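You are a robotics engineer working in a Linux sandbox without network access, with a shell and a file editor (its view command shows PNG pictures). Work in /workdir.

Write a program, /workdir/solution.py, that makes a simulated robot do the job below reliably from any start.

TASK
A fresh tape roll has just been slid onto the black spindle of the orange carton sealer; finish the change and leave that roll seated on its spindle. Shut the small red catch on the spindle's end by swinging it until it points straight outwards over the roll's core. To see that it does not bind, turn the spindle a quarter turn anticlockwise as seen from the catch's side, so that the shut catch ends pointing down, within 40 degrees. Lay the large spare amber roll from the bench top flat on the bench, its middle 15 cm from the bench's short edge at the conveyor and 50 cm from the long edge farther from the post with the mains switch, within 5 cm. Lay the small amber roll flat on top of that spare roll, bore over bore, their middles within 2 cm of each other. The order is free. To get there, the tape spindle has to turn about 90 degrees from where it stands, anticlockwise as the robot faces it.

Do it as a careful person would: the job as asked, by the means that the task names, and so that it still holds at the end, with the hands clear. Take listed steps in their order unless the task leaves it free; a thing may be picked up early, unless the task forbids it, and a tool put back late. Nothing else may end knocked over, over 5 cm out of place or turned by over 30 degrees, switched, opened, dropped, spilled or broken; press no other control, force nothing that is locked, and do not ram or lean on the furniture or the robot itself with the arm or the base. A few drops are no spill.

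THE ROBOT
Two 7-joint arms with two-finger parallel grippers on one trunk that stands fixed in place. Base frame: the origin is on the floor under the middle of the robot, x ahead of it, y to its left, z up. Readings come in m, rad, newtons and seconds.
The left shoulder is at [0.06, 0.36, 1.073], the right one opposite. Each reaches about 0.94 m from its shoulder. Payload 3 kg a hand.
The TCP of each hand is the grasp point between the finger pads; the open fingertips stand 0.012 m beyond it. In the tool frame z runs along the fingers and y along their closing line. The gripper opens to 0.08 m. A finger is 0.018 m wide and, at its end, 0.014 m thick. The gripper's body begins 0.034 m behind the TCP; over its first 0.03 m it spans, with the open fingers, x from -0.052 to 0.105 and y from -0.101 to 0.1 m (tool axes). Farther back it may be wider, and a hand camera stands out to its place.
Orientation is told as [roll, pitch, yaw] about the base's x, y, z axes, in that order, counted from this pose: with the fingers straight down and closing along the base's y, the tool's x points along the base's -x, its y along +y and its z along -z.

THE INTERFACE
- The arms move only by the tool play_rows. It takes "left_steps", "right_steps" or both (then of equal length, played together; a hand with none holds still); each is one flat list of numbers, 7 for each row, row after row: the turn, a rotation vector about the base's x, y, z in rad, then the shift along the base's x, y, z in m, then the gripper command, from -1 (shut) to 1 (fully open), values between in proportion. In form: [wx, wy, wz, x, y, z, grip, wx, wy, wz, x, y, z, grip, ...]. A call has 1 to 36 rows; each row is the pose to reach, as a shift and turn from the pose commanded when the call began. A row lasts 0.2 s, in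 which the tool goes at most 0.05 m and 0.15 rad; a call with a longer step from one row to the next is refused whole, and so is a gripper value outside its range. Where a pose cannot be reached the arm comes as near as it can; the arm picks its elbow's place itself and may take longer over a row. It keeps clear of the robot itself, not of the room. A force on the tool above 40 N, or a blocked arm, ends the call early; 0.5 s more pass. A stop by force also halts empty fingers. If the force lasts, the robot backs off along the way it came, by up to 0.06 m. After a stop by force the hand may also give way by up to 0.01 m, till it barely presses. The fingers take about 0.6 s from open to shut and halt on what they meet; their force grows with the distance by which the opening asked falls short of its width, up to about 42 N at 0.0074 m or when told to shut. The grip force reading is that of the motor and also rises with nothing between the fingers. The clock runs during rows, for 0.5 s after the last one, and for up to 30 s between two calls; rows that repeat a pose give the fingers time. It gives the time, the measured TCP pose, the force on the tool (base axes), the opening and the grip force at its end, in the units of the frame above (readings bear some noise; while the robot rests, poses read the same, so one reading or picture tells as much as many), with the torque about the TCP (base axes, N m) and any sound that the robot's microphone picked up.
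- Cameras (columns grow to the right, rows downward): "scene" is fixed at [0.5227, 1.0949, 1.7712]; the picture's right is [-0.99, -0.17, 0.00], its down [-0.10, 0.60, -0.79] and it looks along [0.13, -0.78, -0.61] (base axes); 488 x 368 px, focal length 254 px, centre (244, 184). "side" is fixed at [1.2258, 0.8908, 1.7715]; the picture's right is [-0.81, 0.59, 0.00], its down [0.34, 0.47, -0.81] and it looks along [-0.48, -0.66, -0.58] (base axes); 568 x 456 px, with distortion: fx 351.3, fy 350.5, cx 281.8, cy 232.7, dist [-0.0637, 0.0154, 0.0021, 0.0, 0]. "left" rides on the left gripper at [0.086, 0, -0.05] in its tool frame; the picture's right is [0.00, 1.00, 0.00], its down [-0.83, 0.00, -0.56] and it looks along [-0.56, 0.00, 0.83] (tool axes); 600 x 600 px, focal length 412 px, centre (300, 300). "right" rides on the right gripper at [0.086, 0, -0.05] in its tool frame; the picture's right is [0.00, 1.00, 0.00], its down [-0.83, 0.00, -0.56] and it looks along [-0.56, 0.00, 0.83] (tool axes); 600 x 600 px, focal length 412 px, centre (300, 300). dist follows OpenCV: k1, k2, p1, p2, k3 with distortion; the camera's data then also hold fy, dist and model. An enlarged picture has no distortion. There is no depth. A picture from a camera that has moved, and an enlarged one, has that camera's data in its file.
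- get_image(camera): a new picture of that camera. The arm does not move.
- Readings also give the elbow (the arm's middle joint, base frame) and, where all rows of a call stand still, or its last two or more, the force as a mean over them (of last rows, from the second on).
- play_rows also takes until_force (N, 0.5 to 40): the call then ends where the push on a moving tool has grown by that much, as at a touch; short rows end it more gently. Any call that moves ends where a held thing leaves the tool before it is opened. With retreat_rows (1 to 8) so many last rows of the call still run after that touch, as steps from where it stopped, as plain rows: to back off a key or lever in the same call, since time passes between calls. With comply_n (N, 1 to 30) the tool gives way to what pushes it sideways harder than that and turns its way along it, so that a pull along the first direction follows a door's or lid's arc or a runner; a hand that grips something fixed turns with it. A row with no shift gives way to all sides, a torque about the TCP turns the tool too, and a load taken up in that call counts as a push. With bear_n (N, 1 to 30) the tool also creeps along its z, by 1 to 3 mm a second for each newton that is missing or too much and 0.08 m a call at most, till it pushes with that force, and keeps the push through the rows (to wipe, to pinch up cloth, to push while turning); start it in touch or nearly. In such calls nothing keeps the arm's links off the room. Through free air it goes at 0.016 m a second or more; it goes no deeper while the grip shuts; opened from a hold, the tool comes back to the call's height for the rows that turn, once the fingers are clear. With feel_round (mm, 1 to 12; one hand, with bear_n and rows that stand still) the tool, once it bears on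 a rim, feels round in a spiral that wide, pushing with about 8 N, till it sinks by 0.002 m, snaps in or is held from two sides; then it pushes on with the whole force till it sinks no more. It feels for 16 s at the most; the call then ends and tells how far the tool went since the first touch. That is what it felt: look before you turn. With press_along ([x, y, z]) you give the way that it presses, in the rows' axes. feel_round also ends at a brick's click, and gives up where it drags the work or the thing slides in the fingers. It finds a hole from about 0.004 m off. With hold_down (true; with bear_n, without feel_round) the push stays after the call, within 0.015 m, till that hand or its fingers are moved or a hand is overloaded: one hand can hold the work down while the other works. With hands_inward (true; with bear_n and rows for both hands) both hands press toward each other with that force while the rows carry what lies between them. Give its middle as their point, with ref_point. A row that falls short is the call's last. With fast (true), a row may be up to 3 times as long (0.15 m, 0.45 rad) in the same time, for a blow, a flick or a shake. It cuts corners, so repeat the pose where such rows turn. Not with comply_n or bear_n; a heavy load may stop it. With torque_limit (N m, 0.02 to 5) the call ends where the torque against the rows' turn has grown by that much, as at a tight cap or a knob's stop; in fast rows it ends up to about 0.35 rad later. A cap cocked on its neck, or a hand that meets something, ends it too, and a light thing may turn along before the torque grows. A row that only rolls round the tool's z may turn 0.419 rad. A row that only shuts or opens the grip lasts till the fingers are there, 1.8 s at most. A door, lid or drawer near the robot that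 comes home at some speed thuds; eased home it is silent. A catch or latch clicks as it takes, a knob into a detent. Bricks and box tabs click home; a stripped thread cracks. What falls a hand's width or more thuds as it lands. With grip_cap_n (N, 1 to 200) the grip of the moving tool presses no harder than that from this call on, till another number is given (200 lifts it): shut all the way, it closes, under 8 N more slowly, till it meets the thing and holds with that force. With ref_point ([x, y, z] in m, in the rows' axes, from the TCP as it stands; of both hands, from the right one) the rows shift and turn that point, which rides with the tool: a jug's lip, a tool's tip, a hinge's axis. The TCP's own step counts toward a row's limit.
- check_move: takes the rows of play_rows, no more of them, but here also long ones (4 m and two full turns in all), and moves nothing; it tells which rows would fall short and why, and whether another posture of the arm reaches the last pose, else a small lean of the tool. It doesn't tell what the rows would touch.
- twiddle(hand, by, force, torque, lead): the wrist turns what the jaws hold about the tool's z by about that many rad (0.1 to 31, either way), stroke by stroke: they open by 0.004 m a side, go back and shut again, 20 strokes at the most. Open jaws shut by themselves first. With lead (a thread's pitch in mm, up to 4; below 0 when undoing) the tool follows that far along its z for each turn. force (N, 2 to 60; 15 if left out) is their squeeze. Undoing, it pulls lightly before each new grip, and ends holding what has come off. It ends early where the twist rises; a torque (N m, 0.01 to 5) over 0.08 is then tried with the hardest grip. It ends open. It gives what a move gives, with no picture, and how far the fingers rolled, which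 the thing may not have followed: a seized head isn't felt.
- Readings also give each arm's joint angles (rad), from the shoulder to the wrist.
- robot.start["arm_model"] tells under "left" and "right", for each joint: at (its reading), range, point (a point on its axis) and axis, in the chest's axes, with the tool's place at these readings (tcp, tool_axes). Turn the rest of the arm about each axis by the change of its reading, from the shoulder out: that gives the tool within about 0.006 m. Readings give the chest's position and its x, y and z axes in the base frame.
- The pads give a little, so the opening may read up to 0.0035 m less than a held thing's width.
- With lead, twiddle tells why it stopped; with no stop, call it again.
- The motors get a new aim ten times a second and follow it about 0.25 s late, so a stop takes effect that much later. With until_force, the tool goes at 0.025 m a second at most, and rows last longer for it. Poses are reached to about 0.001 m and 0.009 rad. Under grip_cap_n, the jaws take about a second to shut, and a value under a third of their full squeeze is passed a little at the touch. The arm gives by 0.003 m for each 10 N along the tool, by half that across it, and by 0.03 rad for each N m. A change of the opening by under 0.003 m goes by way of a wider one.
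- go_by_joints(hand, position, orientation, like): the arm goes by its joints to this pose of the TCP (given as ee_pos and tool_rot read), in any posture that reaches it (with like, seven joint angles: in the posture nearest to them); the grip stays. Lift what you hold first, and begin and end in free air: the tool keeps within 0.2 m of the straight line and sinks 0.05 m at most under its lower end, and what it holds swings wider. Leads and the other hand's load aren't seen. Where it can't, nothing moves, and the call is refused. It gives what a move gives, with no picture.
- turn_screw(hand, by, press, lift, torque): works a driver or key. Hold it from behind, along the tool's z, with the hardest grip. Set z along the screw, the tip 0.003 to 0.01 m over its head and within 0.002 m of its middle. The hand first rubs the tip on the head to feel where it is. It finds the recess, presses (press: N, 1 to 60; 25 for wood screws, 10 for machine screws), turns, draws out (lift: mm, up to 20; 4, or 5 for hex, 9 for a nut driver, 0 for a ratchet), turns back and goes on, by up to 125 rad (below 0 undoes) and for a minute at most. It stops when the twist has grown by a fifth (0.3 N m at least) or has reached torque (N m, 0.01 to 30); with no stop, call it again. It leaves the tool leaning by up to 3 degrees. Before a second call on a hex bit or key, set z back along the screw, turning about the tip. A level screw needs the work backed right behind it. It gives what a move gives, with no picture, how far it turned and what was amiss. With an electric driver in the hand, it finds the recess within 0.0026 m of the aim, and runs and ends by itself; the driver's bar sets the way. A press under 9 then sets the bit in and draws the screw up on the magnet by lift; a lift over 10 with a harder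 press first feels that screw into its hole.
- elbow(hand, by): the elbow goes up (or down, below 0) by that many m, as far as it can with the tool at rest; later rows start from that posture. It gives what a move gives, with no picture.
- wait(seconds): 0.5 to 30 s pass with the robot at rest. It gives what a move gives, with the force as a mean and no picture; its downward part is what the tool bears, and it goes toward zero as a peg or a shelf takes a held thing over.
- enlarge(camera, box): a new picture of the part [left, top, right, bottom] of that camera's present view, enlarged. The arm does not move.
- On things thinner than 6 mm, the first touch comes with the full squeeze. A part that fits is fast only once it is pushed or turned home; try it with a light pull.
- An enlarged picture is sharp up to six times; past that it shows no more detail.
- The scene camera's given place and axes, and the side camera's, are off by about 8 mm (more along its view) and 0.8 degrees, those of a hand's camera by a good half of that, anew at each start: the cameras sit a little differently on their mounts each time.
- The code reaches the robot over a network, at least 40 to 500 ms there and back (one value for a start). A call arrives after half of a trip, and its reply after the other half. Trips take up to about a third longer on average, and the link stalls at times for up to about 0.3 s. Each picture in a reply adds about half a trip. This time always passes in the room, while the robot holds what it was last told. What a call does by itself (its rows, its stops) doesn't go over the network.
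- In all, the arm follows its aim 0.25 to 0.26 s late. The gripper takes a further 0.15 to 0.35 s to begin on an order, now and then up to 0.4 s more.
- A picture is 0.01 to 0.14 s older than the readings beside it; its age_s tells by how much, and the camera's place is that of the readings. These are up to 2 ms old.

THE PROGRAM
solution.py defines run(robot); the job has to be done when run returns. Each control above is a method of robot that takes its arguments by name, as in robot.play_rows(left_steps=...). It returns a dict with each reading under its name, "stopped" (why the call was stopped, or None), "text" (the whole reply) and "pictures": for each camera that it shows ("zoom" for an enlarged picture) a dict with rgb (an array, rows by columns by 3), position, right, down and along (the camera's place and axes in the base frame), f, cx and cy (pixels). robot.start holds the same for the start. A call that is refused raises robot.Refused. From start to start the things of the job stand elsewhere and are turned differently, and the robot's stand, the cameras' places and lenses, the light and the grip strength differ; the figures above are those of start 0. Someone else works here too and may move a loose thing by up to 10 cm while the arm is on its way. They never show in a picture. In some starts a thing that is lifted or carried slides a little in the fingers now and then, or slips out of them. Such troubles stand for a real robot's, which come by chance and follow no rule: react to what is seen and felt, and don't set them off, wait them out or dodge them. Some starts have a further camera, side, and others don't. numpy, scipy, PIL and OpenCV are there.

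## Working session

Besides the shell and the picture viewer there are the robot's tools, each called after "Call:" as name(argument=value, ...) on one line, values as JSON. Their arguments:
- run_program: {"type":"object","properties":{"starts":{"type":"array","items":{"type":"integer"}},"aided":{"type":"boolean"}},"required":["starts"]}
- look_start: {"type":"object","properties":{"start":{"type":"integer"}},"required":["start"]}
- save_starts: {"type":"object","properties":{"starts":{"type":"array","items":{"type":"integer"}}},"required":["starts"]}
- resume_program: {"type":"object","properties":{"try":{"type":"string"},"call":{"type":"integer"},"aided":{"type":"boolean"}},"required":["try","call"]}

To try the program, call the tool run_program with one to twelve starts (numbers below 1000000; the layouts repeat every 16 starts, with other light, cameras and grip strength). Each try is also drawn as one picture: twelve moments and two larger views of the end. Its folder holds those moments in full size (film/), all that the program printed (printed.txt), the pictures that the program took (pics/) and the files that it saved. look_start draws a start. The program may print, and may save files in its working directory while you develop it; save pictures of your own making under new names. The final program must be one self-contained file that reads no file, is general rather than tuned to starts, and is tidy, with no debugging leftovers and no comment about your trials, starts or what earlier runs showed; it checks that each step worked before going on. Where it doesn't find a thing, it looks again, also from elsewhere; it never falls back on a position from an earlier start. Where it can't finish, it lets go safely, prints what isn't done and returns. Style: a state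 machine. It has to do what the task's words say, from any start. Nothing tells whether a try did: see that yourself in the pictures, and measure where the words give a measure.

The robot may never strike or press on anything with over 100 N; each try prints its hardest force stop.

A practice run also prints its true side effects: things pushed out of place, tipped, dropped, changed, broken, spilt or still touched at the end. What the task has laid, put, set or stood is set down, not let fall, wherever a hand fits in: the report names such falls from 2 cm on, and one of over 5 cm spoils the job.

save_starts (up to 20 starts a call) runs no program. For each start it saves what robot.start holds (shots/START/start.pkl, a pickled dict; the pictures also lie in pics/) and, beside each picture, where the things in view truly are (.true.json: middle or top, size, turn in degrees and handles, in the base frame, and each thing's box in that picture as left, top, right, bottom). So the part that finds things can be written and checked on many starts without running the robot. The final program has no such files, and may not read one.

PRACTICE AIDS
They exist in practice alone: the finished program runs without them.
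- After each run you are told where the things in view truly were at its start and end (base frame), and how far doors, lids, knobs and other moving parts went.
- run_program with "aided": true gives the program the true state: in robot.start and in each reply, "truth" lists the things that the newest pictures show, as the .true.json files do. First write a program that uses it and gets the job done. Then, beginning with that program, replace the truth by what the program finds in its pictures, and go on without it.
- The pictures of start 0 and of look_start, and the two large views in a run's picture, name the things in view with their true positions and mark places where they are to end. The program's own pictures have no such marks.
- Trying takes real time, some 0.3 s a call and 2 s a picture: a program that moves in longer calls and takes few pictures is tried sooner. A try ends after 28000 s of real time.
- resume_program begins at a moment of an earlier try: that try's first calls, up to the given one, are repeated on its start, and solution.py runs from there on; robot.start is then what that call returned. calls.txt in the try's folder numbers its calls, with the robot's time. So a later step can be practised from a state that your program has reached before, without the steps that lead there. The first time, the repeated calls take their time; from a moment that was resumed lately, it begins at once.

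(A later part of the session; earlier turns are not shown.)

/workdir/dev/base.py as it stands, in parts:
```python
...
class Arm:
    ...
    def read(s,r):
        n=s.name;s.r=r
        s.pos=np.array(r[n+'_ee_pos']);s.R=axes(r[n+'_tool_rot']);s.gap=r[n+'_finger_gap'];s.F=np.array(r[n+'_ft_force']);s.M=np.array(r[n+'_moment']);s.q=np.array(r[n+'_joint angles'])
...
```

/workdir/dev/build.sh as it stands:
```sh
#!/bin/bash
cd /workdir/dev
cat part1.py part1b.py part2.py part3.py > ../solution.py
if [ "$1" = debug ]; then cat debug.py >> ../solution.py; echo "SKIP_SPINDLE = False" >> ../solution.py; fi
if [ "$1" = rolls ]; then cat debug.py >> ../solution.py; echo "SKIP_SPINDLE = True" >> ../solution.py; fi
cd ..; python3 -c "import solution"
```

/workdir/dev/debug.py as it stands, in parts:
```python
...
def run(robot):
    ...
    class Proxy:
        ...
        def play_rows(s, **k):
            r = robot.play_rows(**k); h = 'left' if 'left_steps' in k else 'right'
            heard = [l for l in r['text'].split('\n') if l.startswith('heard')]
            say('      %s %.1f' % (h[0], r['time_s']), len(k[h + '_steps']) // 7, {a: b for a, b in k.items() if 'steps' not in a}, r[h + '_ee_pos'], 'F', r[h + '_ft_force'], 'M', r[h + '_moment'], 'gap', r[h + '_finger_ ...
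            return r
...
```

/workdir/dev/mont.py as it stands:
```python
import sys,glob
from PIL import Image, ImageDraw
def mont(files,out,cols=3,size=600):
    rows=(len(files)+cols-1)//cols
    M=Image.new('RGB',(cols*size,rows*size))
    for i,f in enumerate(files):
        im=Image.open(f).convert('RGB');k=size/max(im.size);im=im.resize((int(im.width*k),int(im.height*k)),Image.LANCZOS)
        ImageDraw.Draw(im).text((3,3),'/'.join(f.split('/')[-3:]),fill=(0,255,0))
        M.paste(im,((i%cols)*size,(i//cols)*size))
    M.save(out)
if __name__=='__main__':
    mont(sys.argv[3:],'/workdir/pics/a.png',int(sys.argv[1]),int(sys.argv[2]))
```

Call:
run_program(starts=[2000,3121,4242,5363,6484,7605,8726,9847,10968,12089,13210,14331])

```text
start 2000: the program ran to its end; ended at 201 s after 97 calls; force stops 0; side effects: none; picture: runs/020_start2000/film.png
truly, at the start (base frame, m): tape spindle middle [0.824, -0.379, 1.311], turned to 0.0 degrees (shut 0.0, open 360.0); spare machine tape roll middle [0.635, 0.425, 0.74], turned -23.0 degrees; hand tape roll middle [0.666, 0.633, 0.74], turned -2.0 degrees
truly, at the end (base frame, m): tape roll catch middle [0.775, -0.379, 1.281], turned to -0.0 degrees (shut 0.0, open 120.0); tape spindle middle [0.824, -0.379, 1.311], turned to 90.7 degrees (shut 0.0, open 360.0); spare machine tape roll middle [0.779, 0.459, 0.74], turned -24.0 degrees; hand tape roll middle [0.666, 0.633, 0.74], turned -2.0 degrees; large tape roll middle [0.823, -0.379, 1.309], turned 90.0 degrees; steel roller middle [0.804, 0.28, 0.691], turned to 0.0 degrees (shut 0.0, open 360.0); steel roller middle [0.804, 0.215, 0.691], turned to 0.0 degrees (shut 0.0, open 360.0); pressure wheel middle [0.676, -0.416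, 0.946], turned to 0.0 degrees (shut 0.0, open 360.0); tape applying roller middle [0.819, -0.495, 0.976], turned to 0.0 degrees (shut 0.0, open 360.0); pressure wheel middle [0.676, -0.535, 0.946], turned to 0.0 degrees (shut 0.0, open 360.0); steel roller middle [0.804, 0.15, 0.691], turned to 0.0 degrees (shut 0.0, open 360.0)
truly, parts that move: tape spindle turns from 0 (shut) to 360 (open) degrees: 0 at the start, 0 to 90.7 on the way, 90.7 at the end; pressure wheel turns from 0 (shut) to 360 (open) degrees: 0 at the start, 0 to 0 on the way, 0 at the end; pressure wheel turns from 0 (shut) to 360 (open) degrees: 0 at the start, 0 to 0 on the way, 0 at the end; tape applying roller turns from 0 (shut) to 360 (open) degrees: 0 at the start, 0 to 0 on the way, 0 at the end; tape roll catch turns from 0 (shut) to 120 (open) degrees: 100 at the start, 0 to 100.3 on the way, -0 at the end; pressure wheel turns from 0 (shut) to 360 (open) degrees: 0 at the start, 0 to 0 on the way, 0 at the end; sprung roller arm slides from 0 (shut) to 20 (open) mm: -0 at the start, -0 to -0 on the way, -0 at the end; pressure wheel turns from 0 (shut) to 360 (open) degrees: 0 at the start, 0 to 0 on the way, 0 at the end
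carry: the left arm does not reach its aim
recover: the left arm does not reach its aim
recover: the left arm does not reach its aim
recover: the left arm does not reach its aim
recover: the left arm does not reach its aim
recover: the left arm does not reach its aim
recover: the left arm does not reach its aim
recover: the left arm does not reach its aim
recover: the left arm does not reach its aim
recover: the left arm does not reach its aim
recover: the left arm does not reach its aim
let_go: the left arm does not reach its aim
Not done: laying the large spare roll at its place with the small roll on top.

start 3121: the program ran to its end; ended at 260 s after 119 calls; force stops 0; side effects: none; picture: runs/020_start3121/film.png
truly, at the start (base frame, m): tape roll catch middle [0.825, -0.359, 1.318], turned to 100.0 degrees (shut 0.0, open 120.0); tape spindle middle [0.874, -0.379, 1.311], turned to 0.0 degrees (shut 0.0, open 360.0); spare machine tape roll middle [0.66, 0.408, 0.74], turned 98.0 degrees; hand tape roll middle [0.694, 0.685, 0.74], turned -37.0 degrees; mains isolator middle [0.317, 0.07, 1.125], turned to 45.0 degrees (shut -45.0, open 45.0)
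truly, at the end (base frame, m): tape roll catch middle [0.825, -0.379, 1.281], turned to -0.0 degrees (shut 0.0, open 120.0); tape spindle middle [0.874, -0.379, 1.311], turned to 89.8 degrees (shut 0.0, open 360.0); spare machine tape roll middle [0.924, 0.466, 0.74], turned 100.0 degrees; hand tape roll middle [0.924, 0.465, 0.788], turned -39.0 degrees; large tape roll middle [0.873, -0.38, 1.309], turned 90.0 degrees; pressure wheel middle [0.726, -0.416, 0.946], turned to 0.0 degrees (shut 0.0, open 360.0); steel roller middle [0.854, 0.28, 0.691], turned to 0.0 degrees (shut 0.0, open 360.0); tape applying roller middle [0.869, -0.496, 0.976], turned to 0.0 degrees (shut 0.0, open 360.0); pressure wheel middle [0.726, -0.536, 0.946], turned to 0.0 degrees (shut 0.0, open 360.0); steel roller middle [0.854, 0.215, 0.691], turned to 0.0 degrees (shut 0.0, open 360.0)
truly, parts that move: tape roll catch turns from 0 (shut) to 120 (open) degrees: 100 at the start, -0 to 100.5 on the way, -0 at the end; tape spindle turns from 0 (shut) to 360 (open) degrees: 0 at the start, 0 to 89.8 on the way, 89.8 at the end; mains isolator turns from -45 (shut) to 45 (open) degrees: 45 at the start, 45 to 45 on the way, 45 at the end; pressure wheel turns from 0 (shut) to 360 (open) degrees: 0 at the start, 0 to 0 on the way, 0 at the end; pressure wheel turns from 0 (shut) to 360 (open) degrees: 0 at the start, 0 to 0 on the way, 0 at the end; tape applying roller turns from 0 (shut) to 360 (open) degrees: 0 at the start, 0 to 0 on the way, 0 at the end; sprung roller arm slides from 0 (shut) to 20 (open) mm: -0 at the start, -0 to -0 on the way, -0 at the end; pressure wheel turns from 0 (shut) to 360 (open) degrees: 0 at the start, 0 to 0 on the way, 0 at the end

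start 4242: the program ran to its end; ended at 235 s after 117 calls; force stops 0; side effects: none; picture: runs/020_start4242/film.png
truly, at the start (base frame, m): tape roll catch middle [0.775, -0.409, 1.318], turned to 100.0 degrees (shut 0.0, open 120.0); tape spindle middle [0.824, -0.429, 1.311], turned to 0.0 degrees (shut 0.0, open 360.0); spare machine tape roll middle [0.683, 0.355, 0.74], turned -82.0 degrees; hand tape roll middle [0.594, 0.567, 0.74], turned -164.0 degrees; mains isolator middle [0.267, 0.02, 1.125], turned to 45.0 degrees (shut -45.0, open 45.0)
truly, at the end (base frame, m): tape roll catch middle [0.775, -0.429, 1.281], turned to 0.0 degrees (shut 0.0, open 120.0); tape spindle middle [0.824, -0.429, 1.311], turned to 89.1 degrees (shut 0.0, open 360.0); spare machine tape roll middle [0.875, 0.417, 0.74], turned -78.0 degrees; hand tape roll middle [0.875, 0.417, 0.788], turned -165.0 degrees; large tape roll middle [0.823, -0.43, 1.309], turned 90.0 degrees; pressure wheel middle [0.676, -0.466, 0.946], turned to 0.0 degrees (shut 0.0, open 360.0); tape applying roller middle [0.819, -0.546, 0.976], turned to 0.0 degrees (shut 0.0, open 360.0); steel roller middle [0.804, 0.23, 0.691], turned to 0.0 degrees (shut 0.0, open 360.0); steel roller middle [0.804, 0.165, 0.691], turned to 0.0 degrees (shut 0.0, open 360.0)
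truly, parts that move: tape roll catch turns from 0 (shut) to 120 (open) degrees: 100 at the start, 0 to 100.1 on the way, 0 at the end; tape spindle turns from 0 (shut) to 360 (open) degrees: 0 at the start, 0 to 89.1 on the way, 89.1 at the end; mains isolator turns from -45 (shut) to 45 (open) degrees: 45 at the start, 45 to 45 on the way, 45 at the end; pressure wheel turns from 0 (shut) to 360 (open) degrees: 0 at the start, 0 to 0 on the way, 0 at the end; pressure wheel turns from 0 (shut) to 360 (open) degrees: 0 at the start, 0 to 0 on the way, 0 at the end; pressure wheel turns from 0 (shut) to 360 (open) degrees: 0 at the start, 0 to 0 on the way, 0 at the end; tape applying roller turns from 0 (shut) to 360 (open) degrees: 0 at the start, 0 to 0 on the way, 0 at the end; sprung roller arm slides from 0 (shut) to 20 (open) mm: -0 at the start, -0 to -0 on the way, -0 at the end

start 5363: the program ran to its end; ended at 242 s after 118 calls; force stops 0; side effects: none; picture: runs/020_start5363/film.png
truly, at the start (base frame, m): tape roll catch middle [0.775, -0.409, 1.318], turned to 100.0 degrees (shut 0.0, open 120.0); tape spindle middle [0.824, -0.429, 1.311], turned to 0.0 degrees (shut 0.0, open 360.0); spare machine tape roll middle [0.644, 0.413, 0.74], turned 107.0 degrees; hand tape roll middle [0.691, 0.655, 0.74], turned 26.0 degrees; mains isolator middle [0.267, 0.02, 1.125], turned to 45.0 degrees (shut -45.0, open 45.0)
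truly, at the end (base frame, m): tape roll catch middle [0.775, -0.429, 1.281], turned to -0.0 degrees (shut 0.0, open 120.0); tape spindle middle [0.824, -0.429, 1.311], turned to 89.0 degrees (shut 0.0, open 360.0); spare machine tape roll middle [0.878, 0.418, 0.74], turned 108.0 degrees; hand tape roll middle [0.879, 0.417, 0.788], turned 30.0 degrees; large tape roll middle [0.823, -0.43, 1.309], turned 90.0 degrees; pressure wheel middle [0.676, -0.466, 0.946], turned to 0.0 degrees (shut 0.0, open 360.0); tape applying roller middle [0.819, -0.546, 0.976], turned to 0.0 degrees (shut 0.0, open 360.0); steel roller middle [0.804, 0.23, 0.691], turned to 0.0 degrees (shut 0.0, open 360.0); pressure wheel middle [0.676, -0.586, 0.946], turned to 0.0 degrees (shut 0.0, open 360.0); steel roller middle [0.804, 0.165, 0.691], turned to 0.0 degrees (shut 0.0, open 360.0)
truly, parts that move: tape roll catch turns from 0 (shut) to 120 (open) degrees: 100 at the start, 0 to 100.2 on the way, -0 at the end; tape spindle turns from 0 (shut) to 360 (open) degrees: 0 at the start, 0 to 89 on the way, 89 at the end; mains isolator turns from -45 (shut) to 45 (open) degrees: 45 at the start, 45 to 45 on the way, 45 at the end; pressure wheel turns from 0 (shut) to 360 (open) degrees: 0 at the start, 0 to 0 on the way, 0 at the end; pressure wheel turns from 0 (shut) to 360 (open) degrees: 0 at the start, 0 to 0 on the way, 0 at the end; tape applying roller turns from 0 (shut) to 360 (open) degrees: 0 at the start, 0 to 0 on the way, 0 at the end; pressure wheel turns from 0 (shut) to 360 (open) degrees: 0 at the start, 0 to 0 on the way, 0 at the end; sprung roller arm slides from 0 (shut) to 20 (open) mm: -0 at the start, -0 to -0 on the way, -0 at the end

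start 6484: the program ran to its end; ended at 213 s after 99 calls; force stops 0; side effects: none; picture: runs/020_start6484/film.png
truly, at the start (base frame, m): tape roll catch middle [0.825, -0.358, 1.318], turned to 100.0 degrees (shut 0.0, open 120.0); tape spindle middle [0.874, -0.379, 1.311], turned to 0.0 degrees (shut 0.0, open 360.0); spare machine tape roll middle [0.733, 0.422, 0.74], turned 54.0 degrees; hand tape roll middle [0.654, 0.664, 0.74], turned 69.0 degrees; mains isolator middle [0.317, 0.07, 1.125], turned to 45.0 degrees (shut -45.0, open 45.0)
truly, at the end (base frame, m): tape roll catch middle [0.825, -0.379, 1.281], turned to -0.0 degrees (shut 0.0, open 120.0); tape spindle middle [0.874, -0.379, 1.311], turned to 90.7 degrees (shut 0.0, open 360.0); spare machine tape roll middle [0.912, 0.468, 0.74], turned 56.0 degrees; hand tape roll middle [0.654, 0.664, 0.74], turned 69.0 degrees; large tape roll middle [0.873, -0.379, 1.309], turned 90.0 degrees; pressure wheel middle [0.726, -0.416, 0.946], turned to 0.0 degrees (shut 0.0, open 360.0); pressure wheel middle [0.726, -0.535, 0.946], turned to 0.0 degrees (shut 0.0, open 360.0); steel roller middle [0.854, 0.28, 0.691], turned to 0.0 degrees (shut 0.0, open 360.0)
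truly, parts that move: tape roll catch turns from 0 (shut) to 120 (open) degrees: 100 at the start, -0 to 100.5 on the way, -0 at the end; tape spindle turns from 0 (shut) to 360 (open) degrees: 0 at the start, 0 to 90.7 on the way, 90.7 at the end; mains isolator turns from -45 (shut) to 45 (open) degrees: 45 at the start, 45 to 45 on the way, 45 at the end; pressure wheel turns from 0 (shut) to 360 (open) degrees: 0 at the start, 0 to 0 on the way, 0 at the end; pressure wheel turns from 0 (shut) to 360 (open) degrees: 0 at the start, 0 to 0 on the way, 0 at the end; tape applying roller turns from 0 (shut) to 360 (open) degrees: 0 at the start, 0 to 0 on the way, 0 at the end; pressure wheel turns from 0 (shut) to 360 (open) degrees: 0 at the start, 0 to 0 on the way, 0 at the end; sprung roller arm slides from 0 (shut) to 20 (open) mm: -0 at the start, -0 to -0 on the way, -0 at the end
carry: the left arm does not reach its aim
recover: the left arm does not reach its aim
inspect: the left arm does not reach its aim
inspect: the left arm does not reach its aim
inspect: the left arm does not reach its aim
inspect: the left arm does not reach its aim
inspect: the left arm does not reach its aim
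inspect: the left arm does not reach its aim
inspect: the left arm does not reach its aim
inspect: the left arm does not reach its aim
inspect: the left arm does not reach its aim
Not done: laying the large spare roll at its place with the small roll on top.

start 7605: the program ran to its end; ended at 238 s after 117 calls; force stops 0; side effects: none; picture: runs/020_start7605/film.png
truly, at the start (base frame, m): tape roll catch middle [0.775, -0.409, 1.318], turned to 100.0 degrees (shut 0.0, open 120.0); tape spindle middle [0.824, -0.429, 1.311], turned to 0.0 degrees (shut 0.0, open 360.0); spare machine tape roll middle [0.751, 0.445, 0.74], turned 180.0 degrees; hand tape roll middle [0.628, 0.674, 0.74], turned 52.0 degrees
truly, at the end (base frame, m): tape roll catch middle [0.775, -0.43, 1.281], turned to -0.0 degrees (shut 0.0, open 120.0); tape spindle middle [0.824, -0.429, 1.311], turned to 90.2 degrees (shut 0.0, open 360.0); spare machine tape roll middle [0.877, 0.415, 0.74], turned 179.0 degrees; hand tape roll middle [0.876, 0.418, 0.788], turned 56.0 degrees; large tape roll middle [0.822, -0.43, 1.309], turned 90.0 degrees; pressure wheel middle [0.676, -0.466, 0.946], turned to 0.0 degrees (shut 0.0, open 360.0); steel roller middle [0.804, 0.23, 0.691], turned to 0.0 degrees (shut 0.0, open 360.0); pressure wheel middle [0.676, -0.586, 0.946], turned to 0.0 degrees (shut 0.0, open 360.0); steel roller middle [0.804, 0.165, 0.691], turned to 0.0 degrees (shut 0.0, open 360.0)
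truly, parts that move: tape roll catch turns from 0 (shut) to 120 (open) degrees: 100 at the start, 0 to 100.2 on the way, -0 at the end; tape spindle turns from 0 (shut) to 360 (open) degrees: 0 at the start, 0 to 90.2 on the way, 90.2 at the end; pressure wheel turns from 0 (shut) to 360 (open) degrees: 0 at the start, 0 to 0 on the way, 0 at the end; pressure wheel turns from 0 (shut) to 360 (open) degrees: 0 at the start, 0 to 0 on the way, 0 at the end; sprung roller arm slides from 0 (shut) to 20 (open) mm: -0 at the start, -0 to -0 on the way, -0 at the end; tape applying roller turns from 0 (shut) to 360 (open) degrees: 0 at the start, 0 to 0 on the way, 0 at the end; pressure wheel turns from 0 (shut) to 360 (open) degrees: 0 at the start, 0 to 0 on the way, 0 at the end; steel roller turns from 0 (shut) to 360 (open) degrees: 0 at the start, 0 to 0 on the way, 0 at the end

start 8726: the program ran to its end; ended at 250 s after 118 calls; force stops 0; side effects: none; picture: runs/020_start8726/film.png
truly, at the start (base frame, m): tape roll catch middle [0.825, -0.409, 1.318], turned to 100.0 degrees (shut 0.0, open 120.0); tape spindle middle [0.874, -0.429, 1.311], turned to 0.0 degrees (shut 0.0, open 360.0); spare machine tape roll middle [0.694, 0.502, 0.74], turned -50.0 degrees; hand tape roll middle [0.708, 0.752, 0.74], turned -177.0 degrees
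truly, at the end (base frame, m): tape roll catch middle [0.825, -0.429, 1.281], turned to -0.0 degrees (shut 0.0, open 120.0); tape spindle middle [0.874, -0.429, 1.311], turned to 89.4 degrees (shut 0.0, open 360.0); spare machine tape roll middle [0.926, 0.416, 0.74], turned -47.0 degrees; hand tape roll middle [0.927, 0.414, 0.788], turned 155.0 degrees; large tape roll middle [0.873, -0.43, 1.309], turned 90.0 degrees; pressure wheel middle [0.726, -0.466, 0.946], turned to 0.0 degrees (shut 0.0, open 360.0); steel roller middle [0.854, 0.23, 0.691], turned to 0.0 degrees (shut 0.0, open 360.0); tape applying roller middle [0.869, -0.546, 0.976], turned to 0.0 degrees (shut 0.0, open 360.0); pressure wheel middle [0.726, -0.586, 0.946], turned to 0.0 degrees (shut 0.0, open 360.0); steel roller middle [0.854, 0.165, 0.691], turned to 0.0 degrees (shut 0.0, open 360.0)
truly, parts that move: tape roll catch turns from 0 (shut) to 120 (open) degrees: 100 at the start, -0 to 100.8 on the way, -0 at the end; tape spindle turns from 0 (shut) to 360 (open) degrees: 0 at the start, 0 to 89.4 on the way, 89.4 at the end; pressure wheel turns from 0 (shut) to 360 (open) degrees: 0 at the start, 0 to 0 on the way, 0 at the end; pressure wheel turns from 0 (shut) to 360 (open) degrees: 0 at the start, 0 to 0 on the way, 0 at the end; pressure wheel turns from 0 (shut) to 360 (open) degrees: 0 at the start, 0 to 0 on the way, 0 at the end; tape applying roller turns from 0 (shut) to 360 (open) degrees: 0 at the start, 0 to 0 on the way, 0 at the end; sprung roller arm slides from 0 (shut) to 20 (open) mm: -0 at the start, -0 to -0 on the way, -0 at the end; pressure wheel turns from 0 (shut) to 360 (open) degrees: 0 at the start, 0 to 0 on the way, 0 at the end

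start 9847: the program ran to its end; ended at 243 s after 117 calls; force stops 0; side effects: none; picture: runs/020_start9847/film.png
truly, at the start (base frame, m): tape roll catch middle [0.775, -0.408, 1.318], turned to 100.0 degrees (shut 0.0, open 120.0); tape spindle middle [0.824, -0.429, 1.311], turned to 0.0 degrees (shut 0.0, open 360.0); spare machine tape roll middle [0.681, 0.453, 0.74], turned -80.0 degrees; hand tape roll middle [0.665, 0.735, 0.74], turned 168.0 degrees; mains isolator middle [0.267, 0.02, 1.125], turned to 45.0 degrees (shut -45.0, open 45.0)
truly, at the end (base frame, m): tape roll catch middle [0.775, -0.429, 1.281], turned to -0.0 degrees (shut 0.0, open 120.0); tape spindle middle [0.824, -0.429, 1.311], turned to 89.2 degrees (shut 0.0, open 360.0); spare machine tape roll middle [0.877, 0.416, 0.74], turned -78.0 degrees; hand tape roll middle [0.875, 0.417, 0.788], turned 157.0 degrees; large tape roll middle [0.823, -0.429, 1.309], turned 90.0 degrees; pressure wheel middle [0.676, -0.466, 0.946], turned to 0.0 degrees (shut 0.0, open 360.0); steel roller middle [0.804, 0.23, 0.691], turned to 0.0 degrees (shut 0.0, open 360.0); steel roller middle [0.804, 0.165, 0.691], turned to 0.0 degrees (shut 0.0, open 360.0)
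truly, parts that move: tape roll catch turns from 0 (shut) to 120 (open) degrees: 100 at the start, -0 to 100 on the way, -0 at the end; tape spindle turns from 0 (shut) to 360 (open) degrees: 0 at the start, 0 to 89.2 on the way, 89.2 at the end; mains isolator turns from -45 (shut) to 45 (open) degrees: 45 at the start, 45 to 45 on the way, 45 at the end; pressure wheel turns from 0 (shut) to 360 (open) degrees: 0 at the start, 0 to 0 on the way, 0 at the end; pressure wheel turns from 0 (shut) to 360 (open) degrees: 0 at the start, 0 to 0 on the way, 0 at the end; pressure wheel turns from 0 (shut) to 360 (open) degrees: 0 at the start, 0 to 0 on the way, 0 at the end; sprung roller arm slides from 0 (shut) to 20 (open) mm: -0 at the start, -0 to -0 on the way, -0 at the end; tape applying roller turns from 0 (shut) to 360 (open) degrees: 0 at the start, 0 to 0 on the way, 0 at the end

start 10968: the program ran to its end; ended at 248 s after 119 calls; force stops 0; side effects: none; picture: runs/020_start10968/film.png
truly, at the start (base frame, m): tape roll catch middle [0.775, -0.409, 1.318], turned to 100.0 degrees (shut 0.0, open 120.0); tape spindle middle [0.824, -0.429, 1.311], turned to 0.0 degrees (shut 0.0, open 360.0); spare machine tape roll middle [0.66, 0.484, 0.74], turned -35.0 degrees; hand tape roll middle [0.613, 0.731, 0.74], turned -135.0 degrees; mains isolator middle [0.267, 0.02, 1.125], turned to 45.0 degrees (shut -45.0, open 45.0)
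truly, at the end (base frame, m): tape roll catch middle [0.775, -0.428, 1.281], turned to -0.0 degrees (shut 0.0, open 120.0); tape spindle middle [0.824, -0.429, 1.311], turned to 86.6 degrees (shut 0.0, open 360.0); spare machine tape roll middle [0.871, 0.417, 0.74], turned -38.0 degrees; hand tape roll middle [0.871, 0.418, 0.788], turned -136.0 degrees; large tape roll middle [0.823, -0.43, 1.309], turned 90.0 degrees; pressure wheel middle [0.676, -0.466, 0.946], turned to 0.0 degrees (shut 0.0, open 360.0); steel roller middle [0.804, 0.23, 0.691], turned to 0.0 degrees (shut 0.0, open 360.0); pressure wheel middle [0.676, -0.586, 0.946], turned to 0.0 degrees (shut 0.0, open 360.0); steel roller middle [0.804, 0.165, 0.691], turned to 0.0 degrees (shut 0.0, open 360.0)
truly, parts that move: tape roll catch turns from 0 (shut) to 120 (open) degrees: 100 at the start, -0 to 100 on the way, -0 at the end; tape spindle turns from 0 (shut) to 360 (open) degrees: 0 at the start, 0 to 86.6 on the way, 86.6 at the end; mains isolator turns from -45 (shut) to 45 (open) degrees: 45 at the start, 45 to 45 on the way, 45 at the end; pressure wheel turns from 0 (shut) to 360 (open) degrees: 0 at the start, 0 to 0 on the way, 0 at the end; pressure wheel turns from 0 (shut) to 360 (open) degrees: 0 at the start, 0 to 0 on the way, 0 at the end; pressure wheel turns from 0 (shut) to 360 (open) degrees: 0 at the start, 0 to 0 on the way, 0 at the end; sprung roller arm slides from 0 (shut) to 20 (open) mm: -0 at the start, -0 to -0 on the way, -0 at the end; tape applying roller turns from 0 (shut) to 360 (open) degrees: 0 at the start, 0 to 0 on the way, 0 at the end

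start 12089: the program ran to its end; ended at 295 s after 120 calls; force stops 0; side effects: none; picture: runs/020_start12089/film.png
truly, at the start (base frame, m): tape roll catch middle [0.775, -0.408, 1.318], turned to 100.0 degrees (shut 0.0, open 120.0); tape spindle middle [0.824, -0.429, 1.311], turned to 0.0 degrees (shut 0.0, open 360.0); spare machine tape roll middle [0.658, 0.377, 0.74], turned 90.0 degrees; hand tape roll middle [0.589, 0.58, 0.74], turned 95.0 degrees; mains isolator middle [0.267, 0.02, 1.125], turned to 45.0 degrees (shut -45.0, open 45.0)
truly, at the end (base frame, m): tape roll catch middle [0.775, -0.429, 1.281], turned to -0.0 degrees (shut 0.0, open 120.0); tape spindle middle [0.824, -0.429, 1.311], turned to 90.0 degrees (shut 0.0, open 360.0); spare machine tape roll middle [0.877, 0.417, 0.74], turned 88.0 degrees; hand tape roll middle [0.877, 0.416, 0.788], turned 99.0 degrees; large tape roll middle [0.823, -0.429, 1.309], turned 90.0 degrees; pressure wheel middle [0.676, -0.466, 0.946], turned to 0.0 degrees (shut 0.0, open 360.0); steel roller middle [0.804, 0.23, 0.691], turned to 0.0 degrees (shut 0.0, open 360.0); steel roller middle [0.804, 0.165, 0.691], turned to 0.0 degrees (shut 0.0, open 360.0)
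truly, parts that move: tape roll catch turns from 0 (shut) to 120 (open) degrees: 100 at the start, -0 to 100 on the way, -0 at the end; tape spindle turns from 0 (shut) to 360 (open) degrees: 0 at the start, 0 to 90 on the way, 90 at the end; mains isolator turns from -45 (shut) to 45 (open) degrees: 45 at the start, 45 to 45 on the way, 45 at the end; pressure wheel turns from 0 (shut) to 360 (open) degrees: 0 at the start, 0 to 0 on the way, 0 at the end; pressure wheel turns from 0 (shut) to 360 (open) degrees: 0 at the start, 0 to 0 on the way, 0 at the end; pressure wheel turns from 0 (shut) to 360 (open) degrees: 0 at the start, 0 to 0 on the way, 0 at the end; sprung roller arm slides from 0 (shut) to 20 (open) mm: -0 at the start, -0 to -0 on the way, -0 at the end; tape applying roller turns from 0 (shut) to 360 (open) degrees: 0 at the start, 0 to 0 on the way, 0 at the end

start 13210: the program ran to its end; ended at 244 s after 118 calls; force stops 0; side effects: none; picture: runs/020_start13210/film.png
truly, at the start (base frame, m): tape roll catch middle [0.775, -0.358, 1.318], turned to 100.0 degrees (shut 0.0, open 120.0); tape spindle middle [0.824, -0.379, 1.311], turned to 0.0 degrees (shut 0.0, open 360.0); spare machine tape roll middle [0.722, 0.446, 0.74], turned -129.0 degrees; hand tape roll middle [0.76, 0.713, 0.74], turned 96.0 degrees
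truly, at the end (base frame, m): tape roll catch middle [0.775, -0.379, 1.281], turned to 0.0 degrees (shut 0.0, open 120.0); tape spindle middle [0.824, -0.379, 1.311], turned to 90.5 degrees (shut 0.0, open 360.0); spare machine tape roll middle [0.876, 0.467, 0.74], turned -130.0 degrees; hand tape roll middle [0.874, 0.466, 0.788], turned 97.0 degrees; large tape roll middle [0.823, -0.379, 1.309], turned 90.0 degrees; sprung roller arm middle [0.816, -0.486, 0.99], slid to -0.0 (shut 0.0, open 0.02); pressure wheel middle [0.676, -0.416, 0.946], turned to 0.0 degrees (shut 0.0, open 360.0); steel roller middle [0.804, 0.28, 0.691], turned to 0.0 degrees (shut 0.0, open 360.0); steel roller middle [0.804, 0.215, 0.691], turned to 0.0 degrees (shut 0.0, open 360.0)
truly, parts that move: tape roll catch turns from 0 (shut) to 120 (open) degrees: 100 at the start, -0 to 100.1 on the way, 0 at the end; tape spindle turns from 0 (shut) to 360 (open) degrees: 0 at the start, 0 to 90.5 on the way, 90.5 at the end; pressure wheel turns from 0 (shut) to 360 (open) degrees: 0 at the start, 0 to 0 on the way, 0 at the end; pressure wheel turns from 0 (shut) to 360 (open) degrees: 0 at the start, 0 to 0 on the way, 0 at the end; sprung roller arm slides from 0 (shut) to 20 (open) mm: -0 at the start, -0 to -0 on the way, -0 at the end; pressure wheel turns from 0 (shut) to 360 (open) degrees: 0 at the start, 0 to 0 on the way, 0 at the end; tape applying roller turns from 0 (shut) to 360 (open) degrees: 0 at the start, 0 to 0 on the way, 0 at the end; steel roller turns from 0 (shut) to 360 (open) degrees: 0 at the start, 0 to 0 on the way, 0 at the end

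start 14331: the program ran to its end; ended at 255 s after 117 calls; force stops 0; side effects: none; picture: runs/020_start14331/film.png
truly, at the start (base frame, m): tape roll catch middle [0.775, -0.408, 1.318], turned to 100.0 degrees (shut 0.0, open 120.0); tape spindle middle [0.824, -0.429, 1.311], turned to 0.0 degrees (shut 0.0, open 360.0); spare machine tape roll middle [0.712, 0.459, 0.74], turned -160.0 degrees; hand tape roll middle [0.611, 0.708, 0.74], turned 164.0 degrees; mains isolator middle [0.267, 0.02, 1.125], turned to 45.0 degrees (shut -45.0, open 45.0)
truly, at the end (base frame, m): tape roll catch middle [0.775, -0.429, 1.281], turned to 0.0 degrees (shut 0.0, open 120.0); tape spindle middle [0.824, -0.429, 1.311], turned to 90.1 degrees (shut 0.0, open 360.0); spare machine tape roll middle [0.883, 0.416, 0.74], turned -157.0 degrees; hand tape roll middle [0.883, 0.415, 0.788], turned 163.0 degrees; large tape roll middle [0.823, -0.429, 1.309], turned 90.0 degrees; sprung roller arm middle [0.816, -0.536, 0.99], slid to -0.0 (shut 0.0, open 0.02); pressure wheel middle [0.676, -0.466, 0.946], turned to 0.0 degrees (shut 0.0, open 360.0); steel roller middle [0.804, 0.23, 0.691], turned to 0.0 degrees (shut 0.0, open 360.0); tape applying roller middle [0.819, -0.545, 0.976], turned to 0.0 degrees (shut 0.0, open 360.0); steel roller middle [0.804, 0.165, 0.691], turned to 0.0 degrees (shut 0.0, open 360.0)
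truly, parts that move: tape roll catch turns from 0 (shut) to 120 (open) degrees: 100 at the start, -0 to 100 on the way, 0 at the end; tape spindle turns from 0 (shut) to 360 (open) degrees: 0 at the start, -2.3 to 90.1 on the way, 90.1 at the end; mains isolator turns from -45 (shut) to 45 (open) degrees: 45 at the start, 45 to 45 on the way, 45 at the end; pressure wheel turns from 0 (shut) to 360 (open) degrees: 0 at the start, 0 to 0 on the way, 0 at the end; pressure wheel turns from 0 (shut) to 360 (open) degrees: 0 at the start, 0 to 0 on the way, 0 at the end; sprung roller arm slides from 0 (shut) to 20 (open) mm: -0 at the start, -0 to -0 on the way, -0 at the end; pressure wheel turns from 0 (shut) to 360 (open) degrees: 0 at the start, 0 to 0 on the way, 0 at the end; tape applying roller turns from 0 (shut) to 360 (open) degrees: 0 at the start, 0 to 0 on the way, 0 at the end
```

```bash
cd /workdir/dev; cp ../solution.py v020.py; python3 - <<'EOF'
s=open('debug.py').read()
s=s.replace("'q7', r[h + '_joint angles'][6], (r['stopped'] or '')[:110], heard or '')","'q', r[h + '_joint angles'], (r['stopped'] or '')[:110], heard or '')\n            open('replies.txt', 'a').write(r['text'] + '\\n=====\\n')")
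open('debug.py','w').write(s)
EOF
./build.sh debug; ls ../runs/020_start2000/film | head -20; python3 mont.py 3 430 $(ls ../runs/020_start2000/film/* | sed -n '9p;10p;12p') $(ls ../runs/020_start6484/film/* | sed -n '9p;10p;12p')
```

```text
00_0s.png
01_15s.png
02_37s.png
03_51s.png
04_67s.png
05_89s.png
06_100s.png
07_121s.png
08_136s.png
09_153s.png
10_188s.png
11_201s.png
```

View /workdir/pics/a.png

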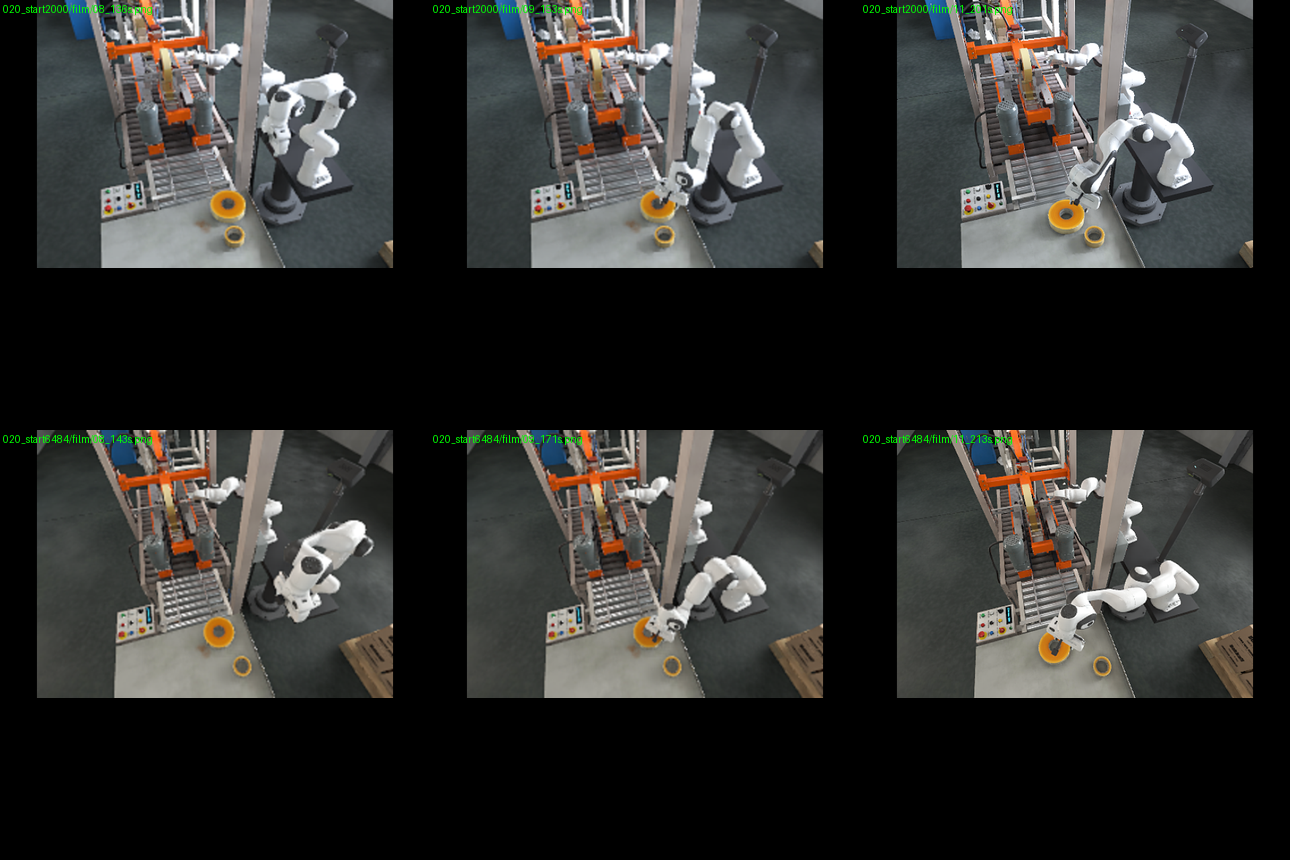

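Call:
run_program(starts=[2000,6484], aided=true)

```text
start 2000: the program ran to its end; ended at 202 s after 94 calls; force stops 0; side effects: none; picture: runs/021_start2000/film.png
truly, at the start (base frame, m): tape spindle middle [0.824, -0.379, 1.311], turned to 0.0 degrees (shut 0.0, open 360.0); spare machine tape roll middle [0.635, 0.425, 0.74], turned -23.0 degrees; hand tape roll middle [0.666, 0.633, 0.74], turned -2.0 degrees
truly, at the end (base frame, m): tape roll catch middle [0.775, -0.379, 1.281], turned to -0.0 degrees (shut 0.0, open 120.0); tape spindle middle [0.824, -0.379, 1.311], turned to 90.4 degrees (shut 0.0, open 360.0); spare machine tape roll middle [0.771, 0.458, 0.74], turned -24.0 degrees; hand tape roll middle [0.666, 0.633, 0.74], turned -2.0 degrees; large tape roll middle [0.823, -0.379, 1.309], turned 90.0 degrees; steel roller middle [0.804, 0.28, 0.691], turned to 0.0 degrees (shut 0.0, open 360.0); steel roller middle [0.804, 0.215, 0.691], turned to 0.0 degrees (shut 0.0, open 360.0); pressure wheel middle [0.676, -0.416, 0.946], turned to 0.0 degrees (shut 0.0, open 360.0); tape applying roller middle [0.819, -0.495, 0.976], turned to 0.0 degrees (shut 0.0, open 360.0); pressure wheel middle [0.676, -0.535, 0.946], turned to 0.0 degrees (shut 0.0, open 360.0); steel roller middle [0.804, 0.15, 0.691], turned to 0.0 degrees (shut 0.0, open 360.0)
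truly, parts that move: tape spindle turns from 0 (shut) to 360 (open) degrees: 0 at the start, 0 to 90.4 on the way, 90.4 at the end; pressure wheel turns from 0 (shut) to 360 (open) degrees: 0 at the start, 0 to 0 on the way, 0 at the end; pressure wheel turns from 0 (shut) to 360 (open) degrees: 0 at the start, 0 to 0 on the way, 0 at the end; tape applying roller turns from 0 (shut) to 360 (open) degrees: 0 at the start, 0 to 0 on the way, 0 at the end; tape roll catch turns from 0 (shut) to 120 (open) degrees: 100 at the start, -0 to 101.2 on the way, -0 at the end; pressure wheel turns from 0 (shut) to 360 (open) degrees: 0 at the start, 0 to 0 on the way, 0 at the end; sprung roller arm slides from 0 (shut) to 20 (open) mm: -0 at the start, -0 to -0 on the way, -0 at the end; pressure wheel turns from 0 (shut) to 360 (open) degrees: 0 at the start, 0 to 0 on the way, 0 at the end
carry: the left arm does not reach its aim
recover: the left arm does not reach its aim
recover: the left arm does not reach its aim
recover: the left arm does not reach its aim
recover: the left arm does not reach its aim
recover: the left arm does not reach its aim
recover: the left arm does not reach its aim
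recover: the left arm does not reach its aim
recover: the left arm does not reach its aim
recover: the left arm does not reach its aim
recover: the left arm does not reach its aim
let_go: the left arm does not reach its aim
Not done: laying the large spare roll at its place with the small roll on top.

start 6484: the program ran to its end; ended at 287 s after 201 calls; force stops 0; side effects: none; picture: runs/021_start6484/film.png
truly, at the start (base frame, m): tape roll catch middle [0.825, -0.358, 1.318], turned to 100.0 degrees (shut 0.0, open 120.0); tape spindle middle [0.874, -0.379, 1.311], turned to 0.0 degrees (shut 0.0, open 360.0); spare machine tape roll middle [0.733, 0.422, 0.74], turned 54.0 degrees; hand tape roll middle [0.654, 0.664, 0.74], turned 69.0 degrees; mains isolator middle [0.317, 0.07, 1.125], turned to 45.0 degrees (shut -45.0, open 45.0)
truly, at the end (base frame, m): tape roll catch middle [0.825, -0.379, 1.281], turned to 0.1 degrees (shut 0.0, open 120.0); tape spindle middle [0.874, -0.379, 1.311], turned to 90.7 degrees (shut 0.0, open 360.0); spare machine tape roll middle [0.92, 0.465, 0.74], turned 55.0 degrees; hand tape roll middle [0.654, 0.664, 0.74], turned 69.0 degrees; large tape roll middle [0.873, -0.379, 1.309], turned 90.0 degrees; pressure wheel middle [0.726, -0.416, 0.946], turned to 0.0 degrees (shut 0.0, open 360.0); pressure wheel middle [0.726, -0.535, 0.946], turned to 0.0 degrees (shut 0.0, open 360.0)
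truly, parts that move: tape roll catch turns from 0 (shut) to 120 (open) degrees: 100 at the start, 0 to 102.1 on the way, 0.1 at the end; tape spindle turns from 0 (shut) to 360 (open) degrees: 0 at the start, 0 to 90.7 on the way, 90.7 at the end; mains isolator turns from -45 (shut) to 45 (open) degrees: 45 at the start, 45 to 45 on the way, 45 at the end; pressure wheel turns from 0 (shut) to 360 (open) degrees: 0 at the start, 0 to 0 on the way, 0 at the end; pressure wheel turns from 0 (shut) to 360 (open) degrees: 0 at the start, 0 to 0 on the way, 0 at the end; tape applying roller turns from 0 (shut) to 360 (open) degrees: 0 at the start, 0 to 0 on the way, 0 at the end; pressure wheel turns from 0 (shut) to 360 (open) degrees: 0 at the start, 0 to 0 on the way, 0 at the end; sprung roller arm slides from 0 (shut) to 20 (open) mm: -0 at the start, -0 to -0 on the way, -0 at the end
set_down: the left arm does not reach its aim
recover: the left arm does not reach its aim
inspect: the left arm does not reach its aim
inspect: the left arm does not reach its aim
inspect: the left arm does not reach its aim
inspect: the left arm does not reach its aim
inspect: the left arm does not reach its aim
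inspect: the left arm does not reach its aim
inspect: the left arm does not reach its aim
inspect: the left arm does not reach its aim
inspect: the left arm does not reach its aim
Not done: laying the large spare roll at its place with the small roll on top.
```

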